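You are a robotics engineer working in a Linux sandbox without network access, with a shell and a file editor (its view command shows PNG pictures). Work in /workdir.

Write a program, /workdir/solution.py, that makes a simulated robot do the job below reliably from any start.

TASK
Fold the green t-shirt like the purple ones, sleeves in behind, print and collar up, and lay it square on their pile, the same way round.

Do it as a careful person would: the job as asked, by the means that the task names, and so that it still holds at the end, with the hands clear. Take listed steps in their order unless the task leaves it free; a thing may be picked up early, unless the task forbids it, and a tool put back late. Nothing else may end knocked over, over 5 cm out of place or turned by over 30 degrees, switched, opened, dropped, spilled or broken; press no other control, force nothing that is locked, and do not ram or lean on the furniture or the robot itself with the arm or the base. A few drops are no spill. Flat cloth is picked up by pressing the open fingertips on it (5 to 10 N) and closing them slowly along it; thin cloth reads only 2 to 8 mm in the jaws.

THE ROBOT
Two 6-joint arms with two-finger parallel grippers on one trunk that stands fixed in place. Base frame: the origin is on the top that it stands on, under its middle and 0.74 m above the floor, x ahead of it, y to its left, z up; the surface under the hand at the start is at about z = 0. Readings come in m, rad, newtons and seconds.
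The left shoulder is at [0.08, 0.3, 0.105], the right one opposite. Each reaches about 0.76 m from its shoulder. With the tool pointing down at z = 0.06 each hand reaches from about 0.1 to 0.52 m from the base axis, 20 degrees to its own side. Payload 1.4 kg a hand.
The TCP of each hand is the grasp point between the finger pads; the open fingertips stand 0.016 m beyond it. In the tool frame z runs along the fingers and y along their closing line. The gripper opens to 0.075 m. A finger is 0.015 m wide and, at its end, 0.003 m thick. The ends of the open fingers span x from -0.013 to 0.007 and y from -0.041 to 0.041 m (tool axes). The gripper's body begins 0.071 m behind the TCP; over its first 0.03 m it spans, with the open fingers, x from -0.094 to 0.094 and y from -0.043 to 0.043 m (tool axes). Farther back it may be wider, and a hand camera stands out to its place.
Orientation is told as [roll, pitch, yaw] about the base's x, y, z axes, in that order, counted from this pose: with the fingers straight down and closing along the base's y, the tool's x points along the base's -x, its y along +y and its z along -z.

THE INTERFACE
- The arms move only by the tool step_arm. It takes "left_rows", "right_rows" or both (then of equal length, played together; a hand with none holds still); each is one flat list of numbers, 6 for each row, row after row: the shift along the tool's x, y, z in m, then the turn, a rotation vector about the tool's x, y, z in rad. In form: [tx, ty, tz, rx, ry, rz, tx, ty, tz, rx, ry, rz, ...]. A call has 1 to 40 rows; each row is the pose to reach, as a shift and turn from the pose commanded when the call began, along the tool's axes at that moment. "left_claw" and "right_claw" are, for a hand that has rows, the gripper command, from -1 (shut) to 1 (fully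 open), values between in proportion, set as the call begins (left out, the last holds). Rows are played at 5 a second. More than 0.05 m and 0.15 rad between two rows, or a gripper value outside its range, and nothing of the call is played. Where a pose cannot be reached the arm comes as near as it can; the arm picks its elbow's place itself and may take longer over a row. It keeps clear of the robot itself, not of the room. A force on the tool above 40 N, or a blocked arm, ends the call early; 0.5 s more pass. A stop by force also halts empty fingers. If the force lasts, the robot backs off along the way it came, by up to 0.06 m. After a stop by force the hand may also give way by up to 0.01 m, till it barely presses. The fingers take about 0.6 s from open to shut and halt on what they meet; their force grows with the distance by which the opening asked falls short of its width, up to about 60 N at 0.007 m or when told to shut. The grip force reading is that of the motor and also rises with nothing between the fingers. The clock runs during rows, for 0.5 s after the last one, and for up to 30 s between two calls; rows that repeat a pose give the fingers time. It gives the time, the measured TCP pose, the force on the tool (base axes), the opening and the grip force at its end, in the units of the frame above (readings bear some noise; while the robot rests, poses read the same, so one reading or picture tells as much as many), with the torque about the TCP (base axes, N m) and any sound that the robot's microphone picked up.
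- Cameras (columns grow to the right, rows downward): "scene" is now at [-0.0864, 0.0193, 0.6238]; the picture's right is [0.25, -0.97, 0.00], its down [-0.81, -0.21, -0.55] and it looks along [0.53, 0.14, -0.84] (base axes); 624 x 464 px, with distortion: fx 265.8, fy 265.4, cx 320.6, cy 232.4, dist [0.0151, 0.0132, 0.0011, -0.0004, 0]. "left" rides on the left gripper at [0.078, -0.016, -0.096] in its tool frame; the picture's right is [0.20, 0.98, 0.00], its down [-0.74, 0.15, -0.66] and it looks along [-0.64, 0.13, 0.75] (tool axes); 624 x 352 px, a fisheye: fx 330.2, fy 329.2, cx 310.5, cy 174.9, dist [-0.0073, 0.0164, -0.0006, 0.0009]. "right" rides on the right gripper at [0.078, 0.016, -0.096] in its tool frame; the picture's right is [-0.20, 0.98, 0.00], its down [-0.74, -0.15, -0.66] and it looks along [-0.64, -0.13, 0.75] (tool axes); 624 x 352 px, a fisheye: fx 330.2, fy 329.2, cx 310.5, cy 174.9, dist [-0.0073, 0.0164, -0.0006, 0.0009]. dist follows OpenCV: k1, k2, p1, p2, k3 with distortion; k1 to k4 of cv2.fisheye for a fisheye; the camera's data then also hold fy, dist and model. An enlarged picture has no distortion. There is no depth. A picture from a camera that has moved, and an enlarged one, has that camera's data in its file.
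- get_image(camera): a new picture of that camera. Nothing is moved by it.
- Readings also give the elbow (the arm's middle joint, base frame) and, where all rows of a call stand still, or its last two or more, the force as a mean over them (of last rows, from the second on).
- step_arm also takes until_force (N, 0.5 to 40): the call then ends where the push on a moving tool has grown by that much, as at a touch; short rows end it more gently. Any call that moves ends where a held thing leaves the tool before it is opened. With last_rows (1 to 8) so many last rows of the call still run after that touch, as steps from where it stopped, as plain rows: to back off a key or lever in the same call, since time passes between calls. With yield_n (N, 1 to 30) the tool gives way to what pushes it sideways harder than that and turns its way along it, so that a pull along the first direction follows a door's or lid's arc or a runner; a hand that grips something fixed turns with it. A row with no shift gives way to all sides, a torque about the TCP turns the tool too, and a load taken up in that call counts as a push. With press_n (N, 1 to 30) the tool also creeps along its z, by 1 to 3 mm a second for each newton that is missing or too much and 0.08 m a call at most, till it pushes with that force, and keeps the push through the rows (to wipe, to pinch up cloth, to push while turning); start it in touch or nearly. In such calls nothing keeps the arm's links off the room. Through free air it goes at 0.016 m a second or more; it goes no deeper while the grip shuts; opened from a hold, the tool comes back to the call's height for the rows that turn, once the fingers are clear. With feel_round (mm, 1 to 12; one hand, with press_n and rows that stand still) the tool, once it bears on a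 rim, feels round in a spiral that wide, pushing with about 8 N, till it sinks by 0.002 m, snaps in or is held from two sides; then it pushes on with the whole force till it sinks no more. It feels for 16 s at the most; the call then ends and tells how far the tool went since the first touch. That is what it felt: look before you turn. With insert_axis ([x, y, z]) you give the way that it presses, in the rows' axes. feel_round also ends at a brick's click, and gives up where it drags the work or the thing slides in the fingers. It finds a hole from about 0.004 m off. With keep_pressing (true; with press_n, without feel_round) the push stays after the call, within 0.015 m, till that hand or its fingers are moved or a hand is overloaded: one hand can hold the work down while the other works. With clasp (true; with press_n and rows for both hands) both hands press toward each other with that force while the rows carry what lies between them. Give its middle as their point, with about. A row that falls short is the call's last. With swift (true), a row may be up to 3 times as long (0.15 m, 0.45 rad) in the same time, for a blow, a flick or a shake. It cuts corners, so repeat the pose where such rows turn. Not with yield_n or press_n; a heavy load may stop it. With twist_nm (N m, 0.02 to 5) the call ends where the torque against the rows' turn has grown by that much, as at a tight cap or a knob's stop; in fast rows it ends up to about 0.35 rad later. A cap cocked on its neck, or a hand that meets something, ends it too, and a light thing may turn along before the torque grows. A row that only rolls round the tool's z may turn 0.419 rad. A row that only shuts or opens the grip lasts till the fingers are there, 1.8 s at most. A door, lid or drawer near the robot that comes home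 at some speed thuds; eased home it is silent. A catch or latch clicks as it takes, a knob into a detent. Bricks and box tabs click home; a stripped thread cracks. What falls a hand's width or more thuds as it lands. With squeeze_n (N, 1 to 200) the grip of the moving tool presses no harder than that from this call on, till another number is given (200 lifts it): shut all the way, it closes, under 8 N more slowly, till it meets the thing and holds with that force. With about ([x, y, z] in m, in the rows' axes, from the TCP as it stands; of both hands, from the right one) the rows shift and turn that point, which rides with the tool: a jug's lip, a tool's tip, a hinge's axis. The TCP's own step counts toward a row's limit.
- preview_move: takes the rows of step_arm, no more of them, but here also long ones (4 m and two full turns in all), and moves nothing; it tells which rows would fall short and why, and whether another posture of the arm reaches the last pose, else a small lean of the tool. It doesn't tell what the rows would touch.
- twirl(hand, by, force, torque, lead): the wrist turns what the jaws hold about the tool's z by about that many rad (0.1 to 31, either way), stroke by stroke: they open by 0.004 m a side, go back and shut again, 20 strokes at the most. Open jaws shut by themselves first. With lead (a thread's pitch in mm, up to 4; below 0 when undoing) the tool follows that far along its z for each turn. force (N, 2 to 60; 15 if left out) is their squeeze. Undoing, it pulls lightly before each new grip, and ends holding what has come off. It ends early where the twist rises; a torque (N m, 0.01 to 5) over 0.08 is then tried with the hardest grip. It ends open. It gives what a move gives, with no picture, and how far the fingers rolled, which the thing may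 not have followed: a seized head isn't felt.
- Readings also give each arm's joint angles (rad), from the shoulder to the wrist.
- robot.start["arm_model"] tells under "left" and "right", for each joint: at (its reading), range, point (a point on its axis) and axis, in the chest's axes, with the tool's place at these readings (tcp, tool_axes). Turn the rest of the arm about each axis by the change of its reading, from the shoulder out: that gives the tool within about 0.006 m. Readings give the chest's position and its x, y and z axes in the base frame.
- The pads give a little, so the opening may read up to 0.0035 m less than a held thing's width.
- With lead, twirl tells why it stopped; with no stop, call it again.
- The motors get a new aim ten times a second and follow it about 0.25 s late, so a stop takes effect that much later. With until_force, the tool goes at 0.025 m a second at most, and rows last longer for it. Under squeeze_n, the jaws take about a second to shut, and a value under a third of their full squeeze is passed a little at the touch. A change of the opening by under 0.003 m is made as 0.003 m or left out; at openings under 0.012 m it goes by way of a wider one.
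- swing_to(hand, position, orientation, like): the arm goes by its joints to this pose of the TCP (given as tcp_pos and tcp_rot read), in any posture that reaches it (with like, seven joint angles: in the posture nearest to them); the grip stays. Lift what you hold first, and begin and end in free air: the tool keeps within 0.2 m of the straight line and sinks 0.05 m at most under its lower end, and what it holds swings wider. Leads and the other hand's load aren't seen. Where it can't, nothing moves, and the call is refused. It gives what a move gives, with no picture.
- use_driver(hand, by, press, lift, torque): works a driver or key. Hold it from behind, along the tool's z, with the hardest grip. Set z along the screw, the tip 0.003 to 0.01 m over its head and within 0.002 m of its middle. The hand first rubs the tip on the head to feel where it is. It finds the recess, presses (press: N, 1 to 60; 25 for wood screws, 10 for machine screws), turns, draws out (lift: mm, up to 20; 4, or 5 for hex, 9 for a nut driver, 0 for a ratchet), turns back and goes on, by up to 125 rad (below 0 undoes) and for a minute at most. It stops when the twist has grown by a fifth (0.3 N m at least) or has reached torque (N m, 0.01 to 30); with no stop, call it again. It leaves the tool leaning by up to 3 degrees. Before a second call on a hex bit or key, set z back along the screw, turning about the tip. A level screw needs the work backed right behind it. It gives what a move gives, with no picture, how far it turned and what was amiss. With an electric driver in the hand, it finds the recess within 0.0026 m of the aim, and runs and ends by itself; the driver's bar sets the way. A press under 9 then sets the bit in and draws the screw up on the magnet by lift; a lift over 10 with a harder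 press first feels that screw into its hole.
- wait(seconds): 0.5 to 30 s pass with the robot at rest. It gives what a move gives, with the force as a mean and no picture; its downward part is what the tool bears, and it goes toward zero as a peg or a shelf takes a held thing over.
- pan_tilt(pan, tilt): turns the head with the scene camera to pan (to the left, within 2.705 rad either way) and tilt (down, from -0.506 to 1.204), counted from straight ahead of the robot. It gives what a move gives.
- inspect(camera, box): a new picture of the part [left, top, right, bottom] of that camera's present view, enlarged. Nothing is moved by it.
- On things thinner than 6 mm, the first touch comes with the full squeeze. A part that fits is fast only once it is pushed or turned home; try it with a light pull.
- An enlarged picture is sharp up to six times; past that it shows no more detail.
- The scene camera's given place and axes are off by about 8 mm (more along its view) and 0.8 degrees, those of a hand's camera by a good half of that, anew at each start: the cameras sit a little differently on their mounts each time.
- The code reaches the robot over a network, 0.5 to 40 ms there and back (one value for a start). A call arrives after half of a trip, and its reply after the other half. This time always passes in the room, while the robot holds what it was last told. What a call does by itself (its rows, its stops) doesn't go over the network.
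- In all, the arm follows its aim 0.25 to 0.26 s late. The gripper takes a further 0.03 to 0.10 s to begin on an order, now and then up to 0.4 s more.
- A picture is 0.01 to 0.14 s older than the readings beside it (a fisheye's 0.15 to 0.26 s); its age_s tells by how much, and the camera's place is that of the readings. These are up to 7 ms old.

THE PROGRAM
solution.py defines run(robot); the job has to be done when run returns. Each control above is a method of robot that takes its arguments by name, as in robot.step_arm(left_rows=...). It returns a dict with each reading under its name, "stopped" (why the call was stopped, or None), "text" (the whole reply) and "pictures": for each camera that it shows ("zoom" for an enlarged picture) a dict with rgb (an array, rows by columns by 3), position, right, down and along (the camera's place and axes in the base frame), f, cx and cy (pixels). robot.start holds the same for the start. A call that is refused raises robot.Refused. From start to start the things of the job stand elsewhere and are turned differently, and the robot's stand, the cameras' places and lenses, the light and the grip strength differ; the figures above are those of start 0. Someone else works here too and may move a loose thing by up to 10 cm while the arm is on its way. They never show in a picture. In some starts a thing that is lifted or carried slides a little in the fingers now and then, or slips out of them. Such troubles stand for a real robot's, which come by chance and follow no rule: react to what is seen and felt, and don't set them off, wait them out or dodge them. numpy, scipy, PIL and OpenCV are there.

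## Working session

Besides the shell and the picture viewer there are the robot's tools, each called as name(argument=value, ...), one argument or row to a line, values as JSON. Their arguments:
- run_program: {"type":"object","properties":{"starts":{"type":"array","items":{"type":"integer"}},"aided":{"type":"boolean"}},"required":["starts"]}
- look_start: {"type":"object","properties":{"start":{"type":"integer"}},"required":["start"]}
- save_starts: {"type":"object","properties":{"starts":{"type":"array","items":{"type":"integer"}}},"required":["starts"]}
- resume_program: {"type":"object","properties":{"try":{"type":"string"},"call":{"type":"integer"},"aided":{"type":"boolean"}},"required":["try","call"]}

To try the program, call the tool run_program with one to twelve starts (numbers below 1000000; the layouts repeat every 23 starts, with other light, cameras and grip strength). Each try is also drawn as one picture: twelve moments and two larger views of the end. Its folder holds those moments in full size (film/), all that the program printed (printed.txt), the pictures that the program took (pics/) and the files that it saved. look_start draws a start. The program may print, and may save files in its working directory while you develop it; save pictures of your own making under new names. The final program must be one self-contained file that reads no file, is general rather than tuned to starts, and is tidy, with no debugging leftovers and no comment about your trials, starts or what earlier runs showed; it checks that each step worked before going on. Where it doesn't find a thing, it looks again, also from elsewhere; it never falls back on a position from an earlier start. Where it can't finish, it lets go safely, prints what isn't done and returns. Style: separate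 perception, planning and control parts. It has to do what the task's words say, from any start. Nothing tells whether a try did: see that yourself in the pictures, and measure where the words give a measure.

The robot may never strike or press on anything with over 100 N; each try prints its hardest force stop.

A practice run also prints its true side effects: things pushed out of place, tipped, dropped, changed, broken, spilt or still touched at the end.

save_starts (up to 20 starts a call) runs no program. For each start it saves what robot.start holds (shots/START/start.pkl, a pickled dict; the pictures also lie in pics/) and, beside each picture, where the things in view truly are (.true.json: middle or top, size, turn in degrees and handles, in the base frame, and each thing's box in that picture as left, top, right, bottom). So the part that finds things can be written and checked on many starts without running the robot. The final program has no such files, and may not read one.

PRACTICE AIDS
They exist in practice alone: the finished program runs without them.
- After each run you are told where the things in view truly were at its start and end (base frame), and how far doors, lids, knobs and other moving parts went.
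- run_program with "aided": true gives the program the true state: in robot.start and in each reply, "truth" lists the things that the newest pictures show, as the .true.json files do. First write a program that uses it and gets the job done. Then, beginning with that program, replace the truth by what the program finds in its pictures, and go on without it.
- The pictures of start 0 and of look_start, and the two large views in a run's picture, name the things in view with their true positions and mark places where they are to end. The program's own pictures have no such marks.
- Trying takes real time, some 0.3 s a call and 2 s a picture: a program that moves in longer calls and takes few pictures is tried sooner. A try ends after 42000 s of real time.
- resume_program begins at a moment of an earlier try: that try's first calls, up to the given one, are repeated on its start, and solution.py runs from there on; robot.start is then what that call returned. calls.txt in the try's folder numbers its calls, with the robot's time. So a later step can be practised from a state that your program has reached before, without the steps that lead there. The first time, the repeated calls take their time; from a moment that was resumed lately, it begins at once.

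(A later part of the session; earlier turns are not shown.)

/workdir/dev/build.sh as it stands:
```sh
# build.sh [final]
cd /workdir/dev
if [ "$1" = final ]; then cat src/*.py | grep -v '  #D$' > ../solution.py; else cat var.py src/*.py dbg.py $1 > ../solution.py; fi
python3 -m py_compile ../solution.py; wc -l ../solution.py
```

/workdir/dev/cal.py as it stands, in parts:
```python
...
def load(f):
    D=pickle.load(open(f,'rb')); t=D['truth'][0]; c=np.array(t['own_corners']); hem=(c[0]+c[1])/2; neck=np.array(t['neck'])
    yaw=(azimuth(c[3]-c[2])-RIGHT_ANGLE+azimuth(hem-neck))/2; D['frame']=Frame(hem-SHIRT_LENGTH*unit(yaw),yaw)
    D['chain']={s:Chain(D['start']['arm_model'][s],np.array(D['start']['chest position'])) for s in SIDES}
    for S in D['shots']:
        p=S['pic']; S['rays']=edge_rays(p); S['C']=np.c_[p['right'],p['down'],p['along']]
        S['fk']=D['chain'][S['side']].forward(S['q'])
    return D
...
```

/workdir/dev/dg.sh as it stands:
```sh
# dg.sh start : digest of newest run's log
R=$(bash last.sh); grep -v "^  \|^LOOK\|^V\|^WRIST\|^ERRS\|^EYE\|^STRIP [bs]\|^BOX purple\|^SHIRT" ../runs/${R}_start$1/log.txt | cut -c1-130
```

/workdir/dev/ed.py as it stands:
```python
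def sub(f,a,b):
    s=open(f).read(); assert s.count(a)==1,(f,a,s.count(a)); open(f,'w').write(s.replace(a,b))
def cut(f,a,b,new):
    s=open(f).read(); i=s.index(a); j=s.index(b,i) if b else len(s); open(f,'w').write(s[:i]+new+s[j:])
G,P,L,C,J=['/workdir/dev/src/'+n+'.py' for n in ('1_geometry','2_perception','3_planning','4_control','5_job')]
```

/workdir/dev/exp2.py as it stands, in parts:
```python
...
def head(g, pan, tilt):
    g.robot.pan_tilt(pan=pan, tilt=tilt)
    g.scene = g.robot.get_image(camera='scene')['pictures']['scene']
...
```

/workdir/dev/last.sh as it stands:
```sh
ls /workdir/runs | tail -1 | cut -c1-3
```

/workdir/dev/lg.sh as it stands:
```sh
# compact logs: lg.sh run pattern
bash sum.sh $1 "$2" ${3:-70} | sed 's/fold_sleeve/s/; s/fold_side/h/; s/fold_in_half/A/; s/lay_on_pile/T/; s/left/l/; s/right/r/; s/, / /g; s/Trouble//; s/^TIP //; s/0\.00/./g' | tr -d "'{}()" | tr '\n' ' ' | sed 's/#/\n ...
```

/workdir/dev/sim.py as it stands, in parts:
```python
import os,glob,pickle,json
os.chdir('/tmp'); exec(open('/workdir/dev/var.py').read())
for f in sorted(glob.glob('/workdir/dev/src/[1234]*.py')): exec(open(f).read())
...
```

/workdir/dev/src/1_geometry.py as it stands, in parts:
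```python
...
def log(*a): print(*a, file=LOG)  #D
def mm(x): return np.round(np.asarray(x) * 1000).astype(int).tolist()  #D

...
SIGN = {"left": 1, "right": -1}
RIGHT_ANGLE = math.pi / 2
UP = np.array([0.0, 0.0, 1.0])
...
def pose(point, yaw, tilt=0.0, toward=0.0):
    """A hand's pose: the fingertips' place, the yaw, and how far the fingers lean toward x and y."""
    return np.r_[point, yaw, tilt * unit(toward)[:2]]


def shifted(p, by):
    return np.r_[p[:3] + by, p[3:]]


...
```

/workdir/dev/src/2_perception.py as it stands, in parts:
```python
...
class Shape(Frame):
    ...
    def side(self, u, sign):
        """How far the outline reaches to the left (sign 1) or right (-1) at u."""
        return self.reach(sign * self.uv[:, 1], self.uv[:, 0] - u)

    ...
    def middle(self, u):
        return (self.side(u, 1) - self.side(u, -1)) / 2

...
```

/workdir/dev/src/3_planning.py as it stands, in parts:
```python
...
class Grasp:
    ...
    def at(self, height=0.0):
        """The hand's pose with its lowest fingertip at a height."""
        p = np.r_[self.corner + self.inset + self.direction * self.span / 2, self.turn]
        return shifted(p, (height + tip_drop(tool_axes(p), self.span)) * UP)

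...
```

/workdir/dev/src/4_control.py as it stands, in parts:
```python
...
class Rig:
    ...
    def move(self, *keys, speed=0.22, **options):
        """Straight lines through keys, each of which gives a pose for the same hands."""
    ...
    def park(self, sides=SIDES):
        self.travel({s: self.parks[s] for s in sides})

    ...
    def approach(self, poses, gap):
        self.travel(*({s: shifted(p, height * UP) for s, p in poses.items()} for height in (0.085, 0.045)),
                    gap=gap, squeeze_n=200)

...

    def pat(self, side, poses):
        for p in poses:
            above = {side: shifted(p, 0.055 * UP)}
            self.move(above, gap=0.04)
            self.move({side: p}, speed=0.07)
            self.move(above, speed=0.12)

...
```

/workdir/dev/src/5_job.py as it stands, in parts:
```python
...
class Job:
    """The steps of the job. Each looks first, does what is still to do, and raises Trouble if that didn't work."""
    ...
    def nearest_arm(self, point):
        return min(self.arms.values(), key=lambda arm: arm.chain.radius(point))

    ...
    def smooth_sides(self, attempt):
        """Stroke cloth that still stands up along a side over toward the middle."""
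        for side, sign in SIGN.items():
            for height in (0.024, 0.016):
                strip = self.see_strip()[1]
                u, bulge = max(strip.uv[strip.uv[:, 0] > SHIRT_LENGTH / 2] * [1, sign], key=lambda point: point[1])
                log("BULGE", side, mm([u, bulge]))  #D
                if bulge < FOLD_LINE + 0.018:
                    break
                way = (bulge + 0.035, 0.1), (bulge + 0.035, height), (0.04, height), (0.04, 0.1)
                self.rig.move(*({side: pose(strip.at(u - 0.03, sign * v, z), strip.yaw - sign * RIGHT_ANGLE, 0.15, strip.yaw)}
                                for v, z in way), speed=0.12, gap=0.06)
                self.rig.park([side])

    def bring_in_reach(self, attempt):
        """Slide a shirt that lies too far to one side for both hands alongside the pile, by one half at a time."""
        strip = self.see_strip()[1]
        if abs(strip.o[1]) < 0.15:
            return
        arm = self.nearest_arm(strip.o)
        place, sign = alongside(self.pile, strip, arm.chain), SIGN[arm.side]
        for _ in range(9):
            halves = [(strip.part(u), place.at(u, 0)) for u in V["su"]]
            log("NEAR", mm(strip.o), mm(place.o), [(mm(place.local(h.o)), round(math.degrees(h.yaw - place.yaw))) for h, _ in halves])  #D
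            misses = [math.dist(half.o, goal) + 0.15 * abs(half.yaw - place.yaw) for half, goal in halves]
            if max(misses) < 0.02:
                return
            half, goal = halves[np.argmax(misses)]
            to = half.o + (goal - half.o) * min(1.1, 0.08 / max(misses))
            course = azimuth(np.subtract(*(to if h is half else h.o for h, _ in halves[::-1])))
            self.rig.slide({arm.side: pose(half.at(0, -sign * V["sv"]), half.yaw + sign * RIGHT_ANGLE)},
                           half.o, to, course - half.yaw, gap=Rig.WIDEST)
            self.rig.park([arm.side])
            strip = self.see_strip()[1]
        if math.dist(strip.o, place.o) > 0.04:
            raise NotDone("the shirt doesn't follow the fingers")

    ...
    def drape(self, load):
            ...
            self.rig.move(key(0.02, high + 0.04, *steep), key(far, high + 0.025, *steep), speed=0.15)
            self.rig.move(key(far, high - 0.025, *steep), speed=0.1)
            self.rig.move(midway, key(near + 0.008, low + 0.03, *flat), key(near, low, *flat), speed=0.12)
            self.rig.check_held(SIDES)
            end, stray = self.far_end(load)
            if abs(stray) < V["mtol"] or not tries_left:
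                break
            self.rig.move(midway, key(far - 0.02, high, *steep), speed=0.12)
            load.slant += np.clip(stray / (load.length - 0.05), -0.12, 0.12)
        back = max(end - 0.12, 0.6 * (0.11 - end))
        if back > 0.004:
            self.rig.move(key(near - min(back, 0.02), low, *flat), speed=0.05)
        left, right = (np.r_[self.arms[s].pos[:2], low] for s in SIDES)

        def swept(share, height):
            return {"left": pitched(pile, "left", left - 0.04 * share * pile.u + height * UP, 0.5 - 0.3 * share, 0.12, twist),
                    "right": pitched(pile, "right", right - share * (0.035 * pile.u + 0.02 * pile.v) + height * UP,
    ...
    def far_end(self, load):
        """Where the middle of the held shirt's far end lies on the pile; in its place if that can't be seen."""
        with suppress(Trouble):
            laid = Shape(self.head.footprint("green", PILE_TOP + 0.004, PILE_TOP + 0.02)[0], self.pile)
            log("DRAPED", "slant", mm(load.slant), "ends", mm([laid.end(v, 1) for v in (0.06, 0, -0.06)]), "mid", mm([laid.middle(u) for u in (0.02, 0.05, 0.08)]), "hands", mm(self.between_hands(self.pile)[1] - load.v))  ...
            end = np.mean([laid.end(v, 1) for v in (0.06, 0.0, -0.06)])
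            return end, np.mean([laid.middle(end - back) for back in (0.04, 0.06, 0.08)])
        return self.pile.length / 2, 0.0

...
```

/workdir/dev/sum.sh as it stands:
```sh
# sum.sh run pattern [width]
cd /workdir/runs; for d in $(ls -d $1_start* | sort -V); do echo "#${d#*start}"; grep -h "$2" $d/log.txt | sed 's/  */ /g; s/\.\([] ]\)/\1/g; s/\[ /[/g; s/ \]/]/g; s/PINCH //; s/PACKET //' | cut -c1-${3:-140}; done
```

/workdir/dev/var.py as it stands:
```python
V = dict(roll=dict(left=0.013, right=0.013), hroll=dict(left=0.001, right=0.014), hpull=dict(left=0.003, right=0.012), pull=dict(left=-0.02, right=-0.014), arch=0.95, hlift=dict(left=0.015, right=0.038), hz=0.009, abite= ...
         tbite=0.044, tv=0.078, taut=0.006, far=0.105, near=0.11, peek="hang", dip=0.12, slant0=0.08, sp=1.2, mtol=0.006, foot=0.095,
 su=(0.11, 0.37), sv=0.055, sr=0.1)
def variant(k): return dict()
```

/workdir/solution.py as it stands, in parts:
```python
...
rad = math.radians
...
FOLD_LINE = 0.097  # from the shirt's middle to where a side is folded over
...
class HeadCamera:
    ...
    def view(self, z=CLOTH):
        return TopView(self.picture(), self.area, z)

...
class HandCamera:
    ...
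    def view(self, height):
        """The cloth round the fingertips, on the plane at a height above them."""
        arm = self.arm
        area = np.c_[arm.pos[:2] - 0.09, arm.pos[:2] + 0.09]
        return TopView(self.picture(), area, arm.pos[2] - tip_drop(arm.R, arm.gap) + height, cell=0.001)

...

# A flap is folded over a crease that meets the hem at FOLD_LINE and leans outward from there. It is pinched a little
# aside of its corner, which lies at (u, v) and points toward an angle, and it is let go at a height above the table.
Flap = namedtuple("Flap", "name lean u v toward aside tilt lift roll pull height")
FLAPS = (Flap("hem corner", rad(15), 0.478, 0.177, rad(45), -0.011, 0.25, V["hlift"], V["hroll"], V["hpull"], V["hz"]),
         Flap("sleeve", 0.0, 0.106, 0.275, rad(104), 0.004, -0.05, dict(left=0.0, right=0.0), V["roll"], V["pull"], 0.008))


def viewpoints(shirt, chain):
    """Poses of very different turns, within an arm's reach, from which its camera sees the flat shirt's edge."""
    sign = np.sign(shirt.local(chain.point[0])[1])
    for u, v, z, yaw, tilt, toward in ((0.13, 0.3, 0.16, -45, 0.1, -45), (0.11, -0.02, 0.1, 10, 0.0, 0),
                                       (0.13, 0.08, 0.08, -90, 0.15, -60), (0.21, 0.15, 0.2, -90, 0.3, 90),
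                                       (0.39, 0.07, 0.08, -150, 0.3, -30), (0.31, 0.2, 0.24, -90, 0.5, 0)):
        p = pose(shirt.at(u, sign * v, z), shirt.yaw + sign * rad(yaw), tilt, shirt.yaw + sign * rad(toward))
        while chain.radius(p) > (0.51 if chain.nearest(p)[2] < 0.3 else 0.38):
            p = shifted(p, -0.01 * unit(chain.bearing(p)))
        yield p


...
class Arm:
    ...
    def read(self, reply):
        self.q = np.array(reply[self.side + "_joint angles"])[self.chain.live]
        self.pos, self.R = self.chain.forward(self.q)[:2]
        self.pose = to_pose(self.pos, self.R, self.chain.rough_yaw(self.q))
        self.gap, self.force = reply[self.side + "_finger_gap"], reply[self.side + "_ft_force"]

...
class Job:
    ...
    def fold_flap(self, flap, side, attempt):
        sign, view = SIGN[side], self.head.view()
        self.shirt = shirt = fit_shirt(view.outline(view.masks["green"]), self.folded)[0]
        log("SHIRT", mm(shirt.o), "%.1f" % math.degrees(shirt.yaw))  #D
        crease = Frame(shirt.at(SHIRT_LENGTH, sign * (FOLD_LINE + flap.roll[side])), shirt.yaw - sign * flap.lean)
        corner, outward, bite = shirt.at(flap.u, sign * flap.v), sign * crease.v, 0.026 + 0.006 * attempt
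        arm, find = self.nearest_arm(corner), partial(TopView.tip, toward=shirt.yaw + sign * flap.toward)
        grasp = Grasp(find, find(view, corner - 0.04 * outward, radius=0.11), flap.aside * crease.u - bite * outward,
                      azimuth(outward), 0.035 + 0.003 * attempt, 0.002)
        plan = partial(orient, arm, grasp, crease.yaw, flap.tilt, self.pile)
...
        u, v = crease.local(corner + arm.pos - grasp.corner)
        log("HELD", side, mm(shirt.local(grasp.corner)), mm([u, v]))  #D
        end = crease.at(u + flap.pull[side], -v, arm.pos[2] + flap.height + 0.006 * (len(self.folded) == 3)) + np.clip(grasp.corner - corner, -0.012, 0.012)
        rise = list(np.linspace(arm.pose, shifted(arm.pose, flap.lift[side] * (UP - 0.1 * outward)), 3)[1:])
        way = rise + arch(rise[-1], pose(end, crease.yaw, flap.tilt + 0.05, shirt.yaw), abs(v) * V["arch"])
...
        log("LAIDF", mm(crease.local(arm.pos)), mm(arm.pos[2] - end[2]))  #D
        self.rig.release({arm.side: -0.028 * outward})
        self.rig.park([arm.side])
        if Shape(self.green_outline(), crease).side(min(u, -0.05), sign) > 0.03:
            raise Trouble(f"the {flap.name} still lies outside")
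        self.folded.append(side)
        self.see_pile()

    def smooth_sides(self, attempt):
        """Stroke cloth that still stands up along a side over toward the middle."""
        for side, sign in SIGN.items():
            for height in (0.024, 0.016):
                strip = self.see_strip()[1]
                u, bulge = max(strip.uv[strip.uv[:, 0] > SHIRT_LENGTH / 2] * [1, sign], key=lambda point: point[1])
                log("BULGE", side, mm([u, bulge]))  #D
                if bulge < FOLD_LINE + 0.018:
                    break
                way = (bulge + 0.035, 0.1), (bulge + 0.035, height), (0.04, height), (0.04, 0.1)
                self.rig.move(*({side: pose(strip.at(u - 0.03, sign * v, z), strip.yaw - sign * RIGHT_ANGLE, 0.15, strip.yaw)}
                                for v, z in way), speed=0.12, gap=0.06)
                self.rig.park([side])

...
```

```bash
cd /workdir/dev; R=$(bash last.sh); bash lg.sh $R "^RESULT\|^DRAPED\|^FAIL\|^LATE\|^DEV\|^LOW\|^STRIP fold\|^HEMV" 120; grep -H "would meet" ../runs/${R}*/log.txt | sed 's/\.\.\/runs\///; s/\/log.txt: */ /; s/t=.*would meet/:/' | cut -c1-110 | tail -8
```

```text
#1026 STRIP A [101 99 99 101 97 98 99 95 100 94 106 92 98 86] HEMV r 88 102 HEMV l 89 110 DEV T 37 DRAPED slant 80 ends [124 111 108] mid [-22 -20 -22] hands -3 DEV T 35 DRAPED slant -40 ends [110 111 119] mid [11 -4 -1] hands -1 RESULT [-2 -6] 3.5 [229 212] off 17 out 10 
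#1029 STRIP A [100 99 100 100 97 97 98 97 99 94 98 89 97 87] HEMV r 98 108 HEMV l 87 109 DEV T 26 DRAPED slant 80 ends [114 109 112] mid [-4 -4 2] hands -4 RESULT [-2 -2] -1.2 [230 216] off 9 out 15 
#1045 LOW r STRIP A [100 100 99 100 95 97 98 93 106 90 110 84 107 83] FAIL 0 a hand fell short of its place HEMV r 92 107 HEMV l 96 108 DEV T 26 DRAPED slant 80 ends [114 111 110] mid [-89 -88 -28] hands -1 DRAPED slant -40 ends [105 118 119] mid [-34 -27 -21] hands 0 RESULT [-1 14] 8.3 [231 218] off 37 out 16 FAIL 0 NotDone"its corners lie up to 3.7 cm off the piles and cloth sticks out by 1.6 cm" 
#1068 LOW r STRIP A [102 103 102 101 95 99 99 93 103 87 107 80 104 77] HEMV r 87 111 HEMV l 87 108 DEV T 25 RESULT [-7 3] -1.1 [226 213] off 14 out 12 
065_start1045 turn_round slide : the other arm; short by 0.015 m and 0.017 rad)
065_start1045 withdraw rise : the other arm; short by 0.005 m and 0.017 rad)
```

```bash
cd /workdir/dev; python3 fin.py 4 310 "065/1045#-3,-1" 065/1068 065/1026
```

```text
(no output)
```

View /workdir/pics/m.png

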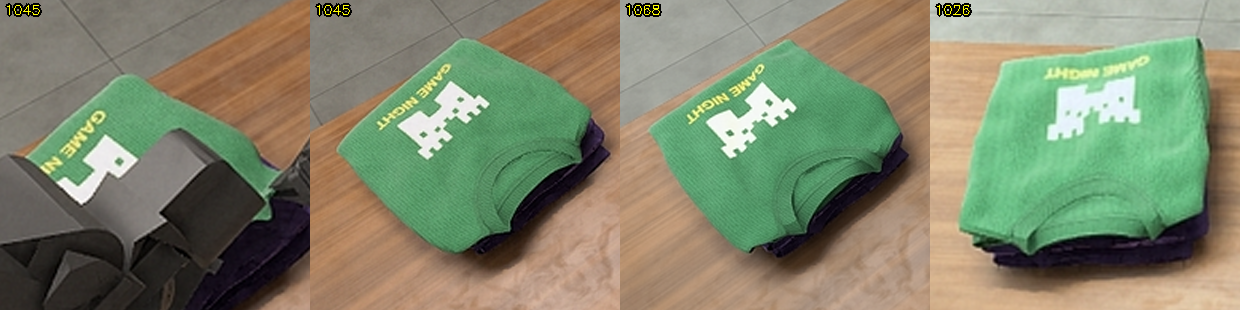

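```bash
cd /workdir/dev; python3 - <<'E'
from ed import *
sub(J,'''            return end, np.mean([laid.middle(end - back) for back in (0.04, 0.06, 0.08)])''','''            unhidden = [u for u in end - np.array([0.04, 0.06, 0.08]) if laid.side(u, 1) + laid.side(u, -1) > 0.17]
            log("UNHID", [mm(laid.side(u, 1) + laid.side(u, -1)) for u in end - np.array([0.04, 0.06, 0.08])])  #D
            return end, np.mean([laid.middle(u) for u in unhidden] or 0.0)''')
sub(J,'np.clip(stray / (load.length - 0.05), -0.12, 0.12)','np.clip(stray / (load.length - 0.02), -0.1, 0.1)')
sub('/workdir/dev/var.py','slant0=0.08','slant0=0.065')
cut(J,'                way = (bulge + 0.035, 0.1)','    def bring_in_reach','''                hand = self.nearest_arm(strip.at(u, sign * bulge)).side
                yaw = strip.yaw - SIGN[hand] * RIGHT_ANGLE
                self.rig.stroke(hand, *(pose(strip.at(u - 0.03, sign * v, height), yaw, 0.15, strip.yaw) for v in (bulge + 0.035, 0.04)))
                self.rig.park([hand])

''')
sub(C,'''    def pat(self, side, poses):''','''    def stroke(self, side, start, end):
        self.approach({side: start}, 0.06)
        self.move({side: start}, {side: end}, {side: shifted(end, 0.08 * UP)}, speed=0.12)

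    def pat(self, side, poses):''')
E
ls ../runs/043_start1002; grep -c ERRS ../runs/043_start1002/log.txt; grep -n "fold_in_half\|^STRIP" ../runs/043_start1002/log.txt | head -3 | cut -c1-150; grep -B1 -m1 "^LOOK pile" ../runs/043_start1002/log.txt | cut -c1-50;  grep " park " ../runs/043_start1002/log.txt | cut -c1-40
```

```text
calls.txt
film
film.png
log.txt
over.pkl
pics
printed.txt
solution.py
1
132:LOOK fold_in_half own [] neck 0 top 0 open 0 centre 0 size None purple []
133:STRIP fold_in_half [(101, 100), (101, 100), (100, 100), (102, 101), (102, 118), (109, 112), (101, 91)]
134:  fold_in_half fold_in_half t=137.0  | l [274, 164, 100] F [7.2, -0.5, 2.5] gap 0.0257 | r [262, -99, 99] F [7.6, 1.9, 2.7] gap 0.0261
SHIRT [80, 54, 0] -2.5 1.0
LOOK pile own [] neck 0 top 0 open 0 centre 0 size
  survey park t=33.6  | l [298, 500, 158
  survey park t=58.3  | r [326, -380, 11
  fold_flap park t=76.7  | r [331, -382,
  fold_flap park t=95.3  | l [298, 501, 
  fold_flap park t=113.5  | r [328, -381
  fold_flap park t=131.9  | l [299, 504,
  fold_in_half park t=163.9  | l [299, 5
  turn_round park t=183.3  | l [299, 502
  turn_round park t=199.0  | l [298, 503
```

save_starts(
  starts=[1002],
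)

```text
shots/1002: start.pkl, pics/000_scene.true.json, pics/000_right.true.json, pics/000_left.true.json
```

```bash
cd /workdir/dev; grep " 131.9 s" ../runs/043_start1002/calls.txt; cat > x5.py <<'E'
RES, FROM = "043_start1002", 5
all_steps = Job.steps
Job.steps = lambda self: all_steps(self)[:7]
E
bash build.sh "res.py x5.py"
```

```text
114 131.9 s step_arm
115 131.9 s inspect
1354 ../solution.py
```

resume_program(
  try="043_start1002",
  call=114,
  aided=false,
)

```text
start 1002: the program ran to its end; ended at 145 s after 12 calls; force stops 0; side effects: none; picture: runs/067_start1002/film.png
truly, at the start (base frame, m): green t-shirt middle [0.308, 0.03, 0.002], its own corners (two of the hem, then the upper outer ends) [[0.578, 0.198, 0.002], [0.557, -0.167, 0.003], [0.166, -0.237, 0.003], [0.197, 0.311, 0.003]], the middle of its top edge [0.084, 0.043, 0.002], 100% lying open; folded purple t-shirt middle [0.431, 0.39, 0.031], turned 88.0 degrees; folded purple t-shirt middle [0.425, 0.384, 0.01], turned 86.0 degrees
truly, at the end (base frame, m): green t-shirt middle [0.32, 0.018, 0.007], its own corners (two of the hem, then the upper outer ends) [[0.534, 0.038, 0.01], [0.512, -0.042, 0.017], [0.207, 0.082, 0.012], [0.192, -0.026, 0.018]], the middle of its top edge [0.104, 0.028, 0.002], 54% lying open; folded purple t-shirt middle [0.431, 0.39, 0.031], turned 88.0 degrees; folded purple t-shirt middle [0.425, 0.384, 0.01], turned 86.0 degrees
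```

```bash
cd /workdir/dev; R=$(bash last.sh); grep "^STRIP\|^BULGE\|^FAIL\|Error" ../runs/${R}_start1002/log.txt | cut -c1-130; python3 tv.py 2 0.006 0.06,0.62,-0.15,0.18 0.64 "$R:smooth_sides#0" "$R:bring_in_reach"
```

```text
STRIP smooth_sides [(101, 100), (101, 101), (100, 100), (102, 101), (103, 118), (109, 113), (101, 91)]
BULGE left [406, 109]
STRIP smooth_sides [(101, 100), (101, 102), (100, 100), (102, 101), (103, 119), (108, 113), (101, 91)]
BULGE right [323, 119]
STRIP smooth_sides [(101, 100), (101, 102), (100, 100), (102, 101), (104, 112), (109, 111), (101, 90)]
BULGE right [332, 115]
STRIP bring_in_reach [(101, 100), (101, 101), (100, 100), (102, 101), (104, 112), (109, 111), (101, 90)]
```

View /workdir/pics/m.png

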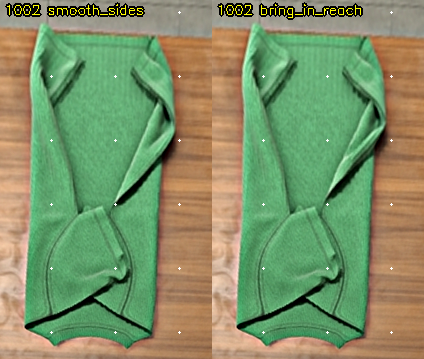

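```bash
cd /workdir/dev; cp -r src old/src067; cp var.py old/var067.py; python3 - <<'E'
from ed import *
sub(J,'FOLD_LINE + 0.018','FOLD_LINE + 0.016')
cut(L,'# A flap is folded over','def viewpoints','''# A flap is folded over a crease that meets the hem at FOLD_LINE and leans outward from there. It is pinched a little
# aside of its corner, which lies at (u, v) and points toward an angle, and it is let go at a height above the table.
# For each side: how far it is first lifted, how much cloth the roll of its fold takes, and its pull toward the hem.
Flap = namedtuple("Flap", "name lean u v toward aside tilt height sides")
FLAPS = (Flap("hem corner", lean=rad(15), u=0.478, v=0.177, toward=rad(45), aside=-0.011, tilt=0.25, height=0.009,
              sides={"left": (0.015, 0.001, 0.003), "right": (0.038, 0.014, 0.012)}),
         Flap("sleeve", lean=0.0, u=0.106, v=0.275, toward=rad(104), aside=0.004, tilt=-0.05, height=0.008,
              sides={"left": (0.0, 0.013, -0.02), "right": (0.0, 0.013, -0.014)}))


''')
sub(J,'        sign, view = SIGN[side], self.head.view()\n','        sign, view, (lift, roll, pull) = SIGN[side], self.head.view(), flap.sides[side]\n')
for k in ('lift','roll','pull'): sub(J,'flap.%s[side]'%k,k)
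exec(open('/workdir/dev/var.py').read())
import re
for f in (L,J):
    s=open(f).read(); s=re.sub(r'V\["(\w+)"\]',lambda m:repr(V[m[1]]),s); open(f,'w').write(s)
open('/workdir/dev/var.py','w').write('V = dict(peek="hang")\ndef variant(k): return dict()\n')
E
bash build.sh final; sed -n '/--- planning/,/--- control/p' ../solution.py | sed -n '1,12p'; awk 'length>120{print FILENAME":"FNR": "length}' src/*.py | wc -l; sed -n '/------ job/,$p' ../solution.py | head -215
```

```text
1257 ../solution.py
# ---------------------------------------------------------------------------------------------------- planning

PARK = {"left": pose([0.30, 0.50, 0.16], 0.7, 0.25, 0.7), "right": pose([0.33, -0.38, 0.12], -0.25, 0.2, -0.25)}
ASIDE = {s: pose([0.0, sign * 0.74, 0.1], sign * 1.2) for s, sign in SIGN.items()}
OFF_THE_PILE = pose([0.22, 0.58, 0.18], 0.3, 0.25, 1.0)
HAND = np.array([(x, sign * y, z) for x, y, z in ((0.094, 0.03, -0.09), (0, 0.043, -0.071), (-0.094, 0.043, -0.071))
                 for sign in (1, -1)]) - TIP  # the corners of the hand's body, from the fingertips

# A flap is folded over a crease that meets the hem at FOLD_LINE and leans outward from there. It is pinched a little
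# aside of its corner, which lies at (u, v) and points toward an angle, and it is let go at a height above the table.
# For each side: how far it is first lifted, how much cloth the roll of its fold takes, and its pull toward the hem.
Flap = namedtuple("Flap", "name lean u v toward aside tilt height sides")
25
# --------------------------------------------------------------------------------------------------------- job

class Job:
    """The steps of the job. Each looks first, does what is still to do, and raises Trouble if that didn't work."""

    def __init__(self, robot):
        self.robot, self.rig = robot, Rig(robot)
        self.arms = self.rig.arms
        self.hands = {s: HandCamera(robot, arm) for s, arm in self.arms.items()}
        self.head = self.shirt = self.pile = None
        self.folded = []

    def steps(self):
        return [("find the shirts", self.survey),
                *((f"fold the {s} {flap.name} in", partial(self.fold_flap, flap, s)) for flap in FLAPS for s in SIDES[::-1]),
                ("smooth the sides", self.smooth_sides),
                ("bring it within reach of both hands", self.bring_in_reach),
                ("fold the shirt in half", self.fold_in_half),
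                ("turn it like the pile", self.turn_round),
                ("lay it on the pile", self.lay_on_pile),
                ("pat it smooth", self.pat_smooth),
                ("square it on the pile", self.check_result)]

    def survey(self, attempt):
        """Find the shirts, and calibrate the cameras and the arms on the flat one."""
        self.clear_view(pan=(0.1, -0.35, 0.55, 0.1)[attempt])
        gauge, fingers = ShirtGauge(), {s: [] for s in SIDES}
        self.head.learn(gauge, self.see_shirt())
        shirt = self.see_shirt()
        for gap in (0.02, 0.06):
            self.rig.play({s: [arm.sent] * 4 for s, arm in self.arms.items()}, gap=gap)
            for s, camera in self.hands.items():
                fingers[s].append(camera.picture())
        for s, camera in self.hands.items():
            pics = []
            for p in viewpoints(shirt, camera.arm.chain):
                self.rig.travel({s: p}, gap=Rig.WIDEST)
                self.rig.rest()
                pics.append(camera.picture())
            self.rig.park([s])
            camera.learn(gauge, shirt, fingers[s], pics)
        self.rig.rest()
        self.see_shirt()
        if max(np.linalg.norm(self.shirt.at(u, 0) - shirt.at(u, 0)) for u in (0, SHIRT_LENGTH)) > 0.004:
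            raise Trouble("the green shirt was moved while the hands looked at it")
        self.see_pile()

    def clear_view(self, pan):
        """Park the arms where they don't hide the shirt, and turn the head to it."""
        for s in SIDES:
            self.rig.stow(s)
        self.head = HeadCamera(self.robot, pan)
        middle = self.green_outline().mean(axis=0)
        for s, sign in SIGN.items():
            if sign * middle[1] > 0.15:
                self.rig.parks[s] = ASIDE[s]
                self.rig.stow(s)
                self.head = HeadCamera(self.robot, 0.7 * azimuth(middle))

    def nearest_arm(self, point):
        return min(self.arms.values(), key=lambda arm: arm.chain.radius(point))

    def see_shirt(self):
        self.shirt, share = fit_shirt(self.green_outline(), self.folded)
        if share < 0.6:
            raise Trouble("the green shirt doesn't lie flat and in full view")
        return self.shirt

    def green_outline(self):
        view = self.head.view()
        return view.outline(view.masks["green"])

    def see_pile(self):
        self.pile = self.head.box("purple", 0.008, 0.03)

    def see_packet(self, base=0.0):
        return self.head.box("green", base + 0.004, base + 0.016)

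    def see_strip(self):
        view = self.head.view(0.005)
        self.shirt = fit_strip(view.outline(view.masks["green"]), self.shirt.yaw)
        return view, self.shirt

    def pinch(self, grasps, force, stages=1, replan=None):
        """Pinch corners, guided by the hands' cameras."""
        landing = dict(grasps)
        self.rig.approach({s: g.at() for s, g in grasps.items()}, max(g.span for g in grasps.values()))
        for tolerance in (0.005, 0.007, 0.012):
            self.rig.land({s: g.at() for s, g in landing.items()}, force)
            for s, g in landing.items():
                if not self.hands[s].too_low():
                    g.corner = g.find(self.hands[s].view(g.thickness), g.corner)
            landing = {s: g for s, g in landing.items() if g.miss(self.arms[s].pos) > tolerance}
            if not landing:
                return self.rig.shut(grasps, force, stages)
            self.rig.move({s: np.r_[self.arms[s].pos + (0.016 + 2 * g.thickness) * UP, g.turn] for s, g in landing.items()})
            if replan and any(g.miss(self.arms[s].pos) > 0.01 for s, g in landing.items()):
                replan()
        raise Trouble("the fingers don't get to the corner")

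    def between_hands(self, frame):
        """The middle between the hands in a frame, and half their distance."""
        left, right = (self.arms[s].pos for s in SIDES)
        return *frame.local((left + right) / 2), np.linalg.norm(left - right) / 2

    def fold_flap(self, flap, side, attempt):
        sign, view, (lift, roll, pull) = SIGN[side], self.head.view(), flap.sides[side]
        self.shirt = shirt = fit_shirt(view.outline(view.masks["green"]), self.folded)[0]
        crease = Frame(shirt.at(SHIRT_LENGTH, sign * (FOLD_LINE + roll)), shirt.yaw - sign * flap.lean)
        corner, outward, bite = shirt.at(flap.u, sign * flap.v), sign * crease.v, 0.026 + 0.006 * attempt
        arm, find = self.nearest_arm(corner), partial(TopView.tip, toward=shirt.yaw + sign * flap.toward)
        grasp = Grasp(find, find(view, corner - 0.04 * outward, radius=0.11), flap.aside * crease.u - bite * outward,
                      azimuth(outward), 0.035 + 0.003 * attempt, 0.002)
        plan = partial(orient, arm, grasp, crease.yaw, flap.tilt, self.pile)
        self.pinch({arm.side: plan()}, 7.0, replan=plan)
        u, v = crease.local(corner + arm.pos - grasp.corner)
        end = crease.at(u + pull, -v, arm.pos[2] + flap.height + 0.006 * (len(self.folded) == 3)) + np.clip(grasp.corner - corner, -0.012, 0.012)
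        rise = list(np.linspace(arm.pose, shifted(arm.pose, lift * (UP - 0.1 * outward)), 3)[1:])
        way = rise + arch(rise[-1], pose(end, crease.yaw, flap.tilt + 0.05, shirt.yaw), abs(v) * 0.95)
        self.rig.follow({arm.side: list(off_the_foot(arm.chain, way))})
        self.rig.release({arm.side: -0.028 * outward})
        self.rig.park([arm.side])
        if Shape(self.green_outline(), crease).side(min(u, -0.05), sign) > 0.03:
            raise Trouble(f"the {flap.name} still lies outside")
        self.folded.append(side)
        self.see_pile()

    def smooth_sides(self, attempt):
        """Stroke cloth that still stands up along a side over toward the middle."""
        for side, sign in SIGN.items():
            for height in (0.024, 0.016):
                strip = self.see_strip()[1]
                u, bulge = max(strip.uv[strip.uv[:, 0] > SHIRT_LENGTH / 2] * [1, sign], key=lambda point: point[1])
                if bulge < FOLD_LINE + 0.016:
                    break
                hand = self.nearest_arm(strip.at(u, sign * bulge)).side
                yaw = strip.yaw - SIGN[hand] * RIGHT_ANGLE
                self.rig.stroke(hand, *(pose(strip.at(u - 0.03, sign * v, height), yaw, 0.15, strip.yaw) for v in (bulge + 0.035, 0.04)))
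                self.rig.park([hand])

    def bring_in_reach(self, attempt):
        """Slide a shirt that lies too far to one side for both hands alongside the pile, by one half at a time."""
        strip = self.see_strip()[1]
        if abs(strip.o[1]) < 0.15:
            return
        arm = self.nearest_arm(strip.o)
        place, sign = alongside(self.pile, strip, arm.chain), SIGN[arm.side]
        for _ in range(9):
            halves = [(strip.part(u), place.at(u, 0)) for u in (0.11, 0.37)]
            misses = [math.dist(half.o, goal) + 0.15 * abs(half.yaw - place.yaw) for half, goal in halves]
            if max(misses) < 0.02:
                return
            half, goal = halves[np.argmax(misses)]
            to = half.o + (goal - half.o) * min(1.1, 0.08 / max(misses))
            course = azimuth(np.subtract(*(to if h is half else h.o for h, _ in halves[::-1])))
            self.rig.slide({arm.side: pose(half.at(0, -sign * 0.055), half.yaw + sign * RIGHT_ANGLE)},
                           half.o, to, course - half.yaw, gap=Rig.WIDEST)
            self.rig.park([arm.side])
            strip = self.see_strip()[1]
        if math.dist(strip.o, place.o) > 0.04:
            raise NotDone("the shirt doesn't follow the fingers")

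    def fold_in_half(self, attempt):
        view, strip = self.see_strip()
        grasps, twist = {}, rad(145)
        if strip.end(0, 1) < SHIRT_LENGTH - 0.05:
            raise NotDone("the shirt no longer lies stretched out")
        flips = {s: half_turn(self.arms[s].chain, strip.at(0.03, sign * 0.08), strip.yaw - sign * twist) for s, sign in SIGN.items()}
        self.rig.travel(mirrored(flips, strip, 0.13, 0.17, 0.1, rad(110), 0.5, rad(110)), speed=0.2)
        for s, sign in SIGN.items():
            out = strip.yaw + sign * (3 * RIGHT_ANGLE - twist)
            find = partial(TopView.tip, toward=out)
            grasp = Grasp(find, find(view, strip.at(0.01, sign * FOLD_LINE)), -(0.029 + 0.003 * attempt) * unit(out),
                          out, 0.046, 0.006)
            grasps[s] = orient(self.arms[s], grasp, strip.yaw - sign * twist, 0.56, self.pile, least_tilt=0.4, flip=flips[s])
        self.pinch(grasps, 6.0, stages=2)
        held, v, half = self.between_hands(strip)
        half, twist, high = half + 0.005, rad(35), 0.105
        peel = ((0.04, 0.035, rad(135), 0.56, rad(140)), (0.075, 0.07, rad(100), 0.52, rad(125)),
                (0.13, high, rad(65), 0.45, rad(115)), (0.25, high, twist, 0.45, rad(95)))
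        self.rig.move(*(mirrored(flips, strip.moved(0, v), half, *key) for key in peel), speed=0.12)
        self.rig.check_held(SIDES)
        green = strip.local(self.head.view().green)
        ends = sorted(green[np.abs(green[:, 1] - k) < 0.005, 0].max(initial=0) for k in np.linspace(-0.08, 0.08, 9))
        length = np.clip(ends[-3], SHIRT_LENGTH - 0.02, SHIRT_LENGTH + 0.02)
        hem, end = strip.moved(length, v / 2 + strip.middle(SHIRT_LENGTH - 0.04) - 0.004), -0.033 - (held - 0.025) / 2
        lay = ((-0.13, high, twist, 0.45, 1.2), (end - 0.02, 0.07, twist, 0.5, 0.9),
               (end + 0.01, 0.045, twist, 0.5, 0.8), (end, 0.024, twist, 0.5, 0.8))
        self.rig.move(*(mirrored(flips, hem, half, *key) for key in lay), speed=0.15)
        self.rig.release({s: 0.025 * unit(hem.yaw + sign * (RIGHT_ANGLE - twist)) for s, sign in SIGN.items()})
        self.rig.park()
        if self.see_packet().length > SHIRT_LENGTH / 2 + 0.05:
            raise NotDone("the collar didn't come to lie on the hem")

    def turn_round(self, attempt):
        place = turning_place(self.pile)
        for _ in range(5):
            packet = self.see_packet()
            angle = wrap(-packet.yaw - RIGHT_ANGLE) + RIGHT_ANGLE
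            if abs(angle) < rad(10) and np.linalg.norm(packet.o - place) < 0.04:
                return
            angle = angle / math.ceil(abs(angle) / rad(110)) * 1.02
            diagonal = wrap(4 * (packet.yaw + angle / 2 - rad(45))) / 4 + RIGHT_ANGLE - angle / 2
            self.rig.slide({s: pose(packet.o + sign * 0.1 * unit(diagonal), diagonal - RIGHT_ANGLE, -sign * 0.15, diagonal)
                            for s, sign in SIGN.items()}, packet.o, place, angle)
            self.rig.park()
        raise NotDone("the folded shirt doesn't follow the fingers")

    def lay_on_pile(self, attempt):
        packet = self.see_packet()
        if attempt and np.linalg.norm(packet.o - self.pile.o) < 0.1:
            return
        if np.abs(packet.size - self.pile.size).max() > 0.05:
            raise NotDone("the shirt has come unfolded")
        if attempt:
```

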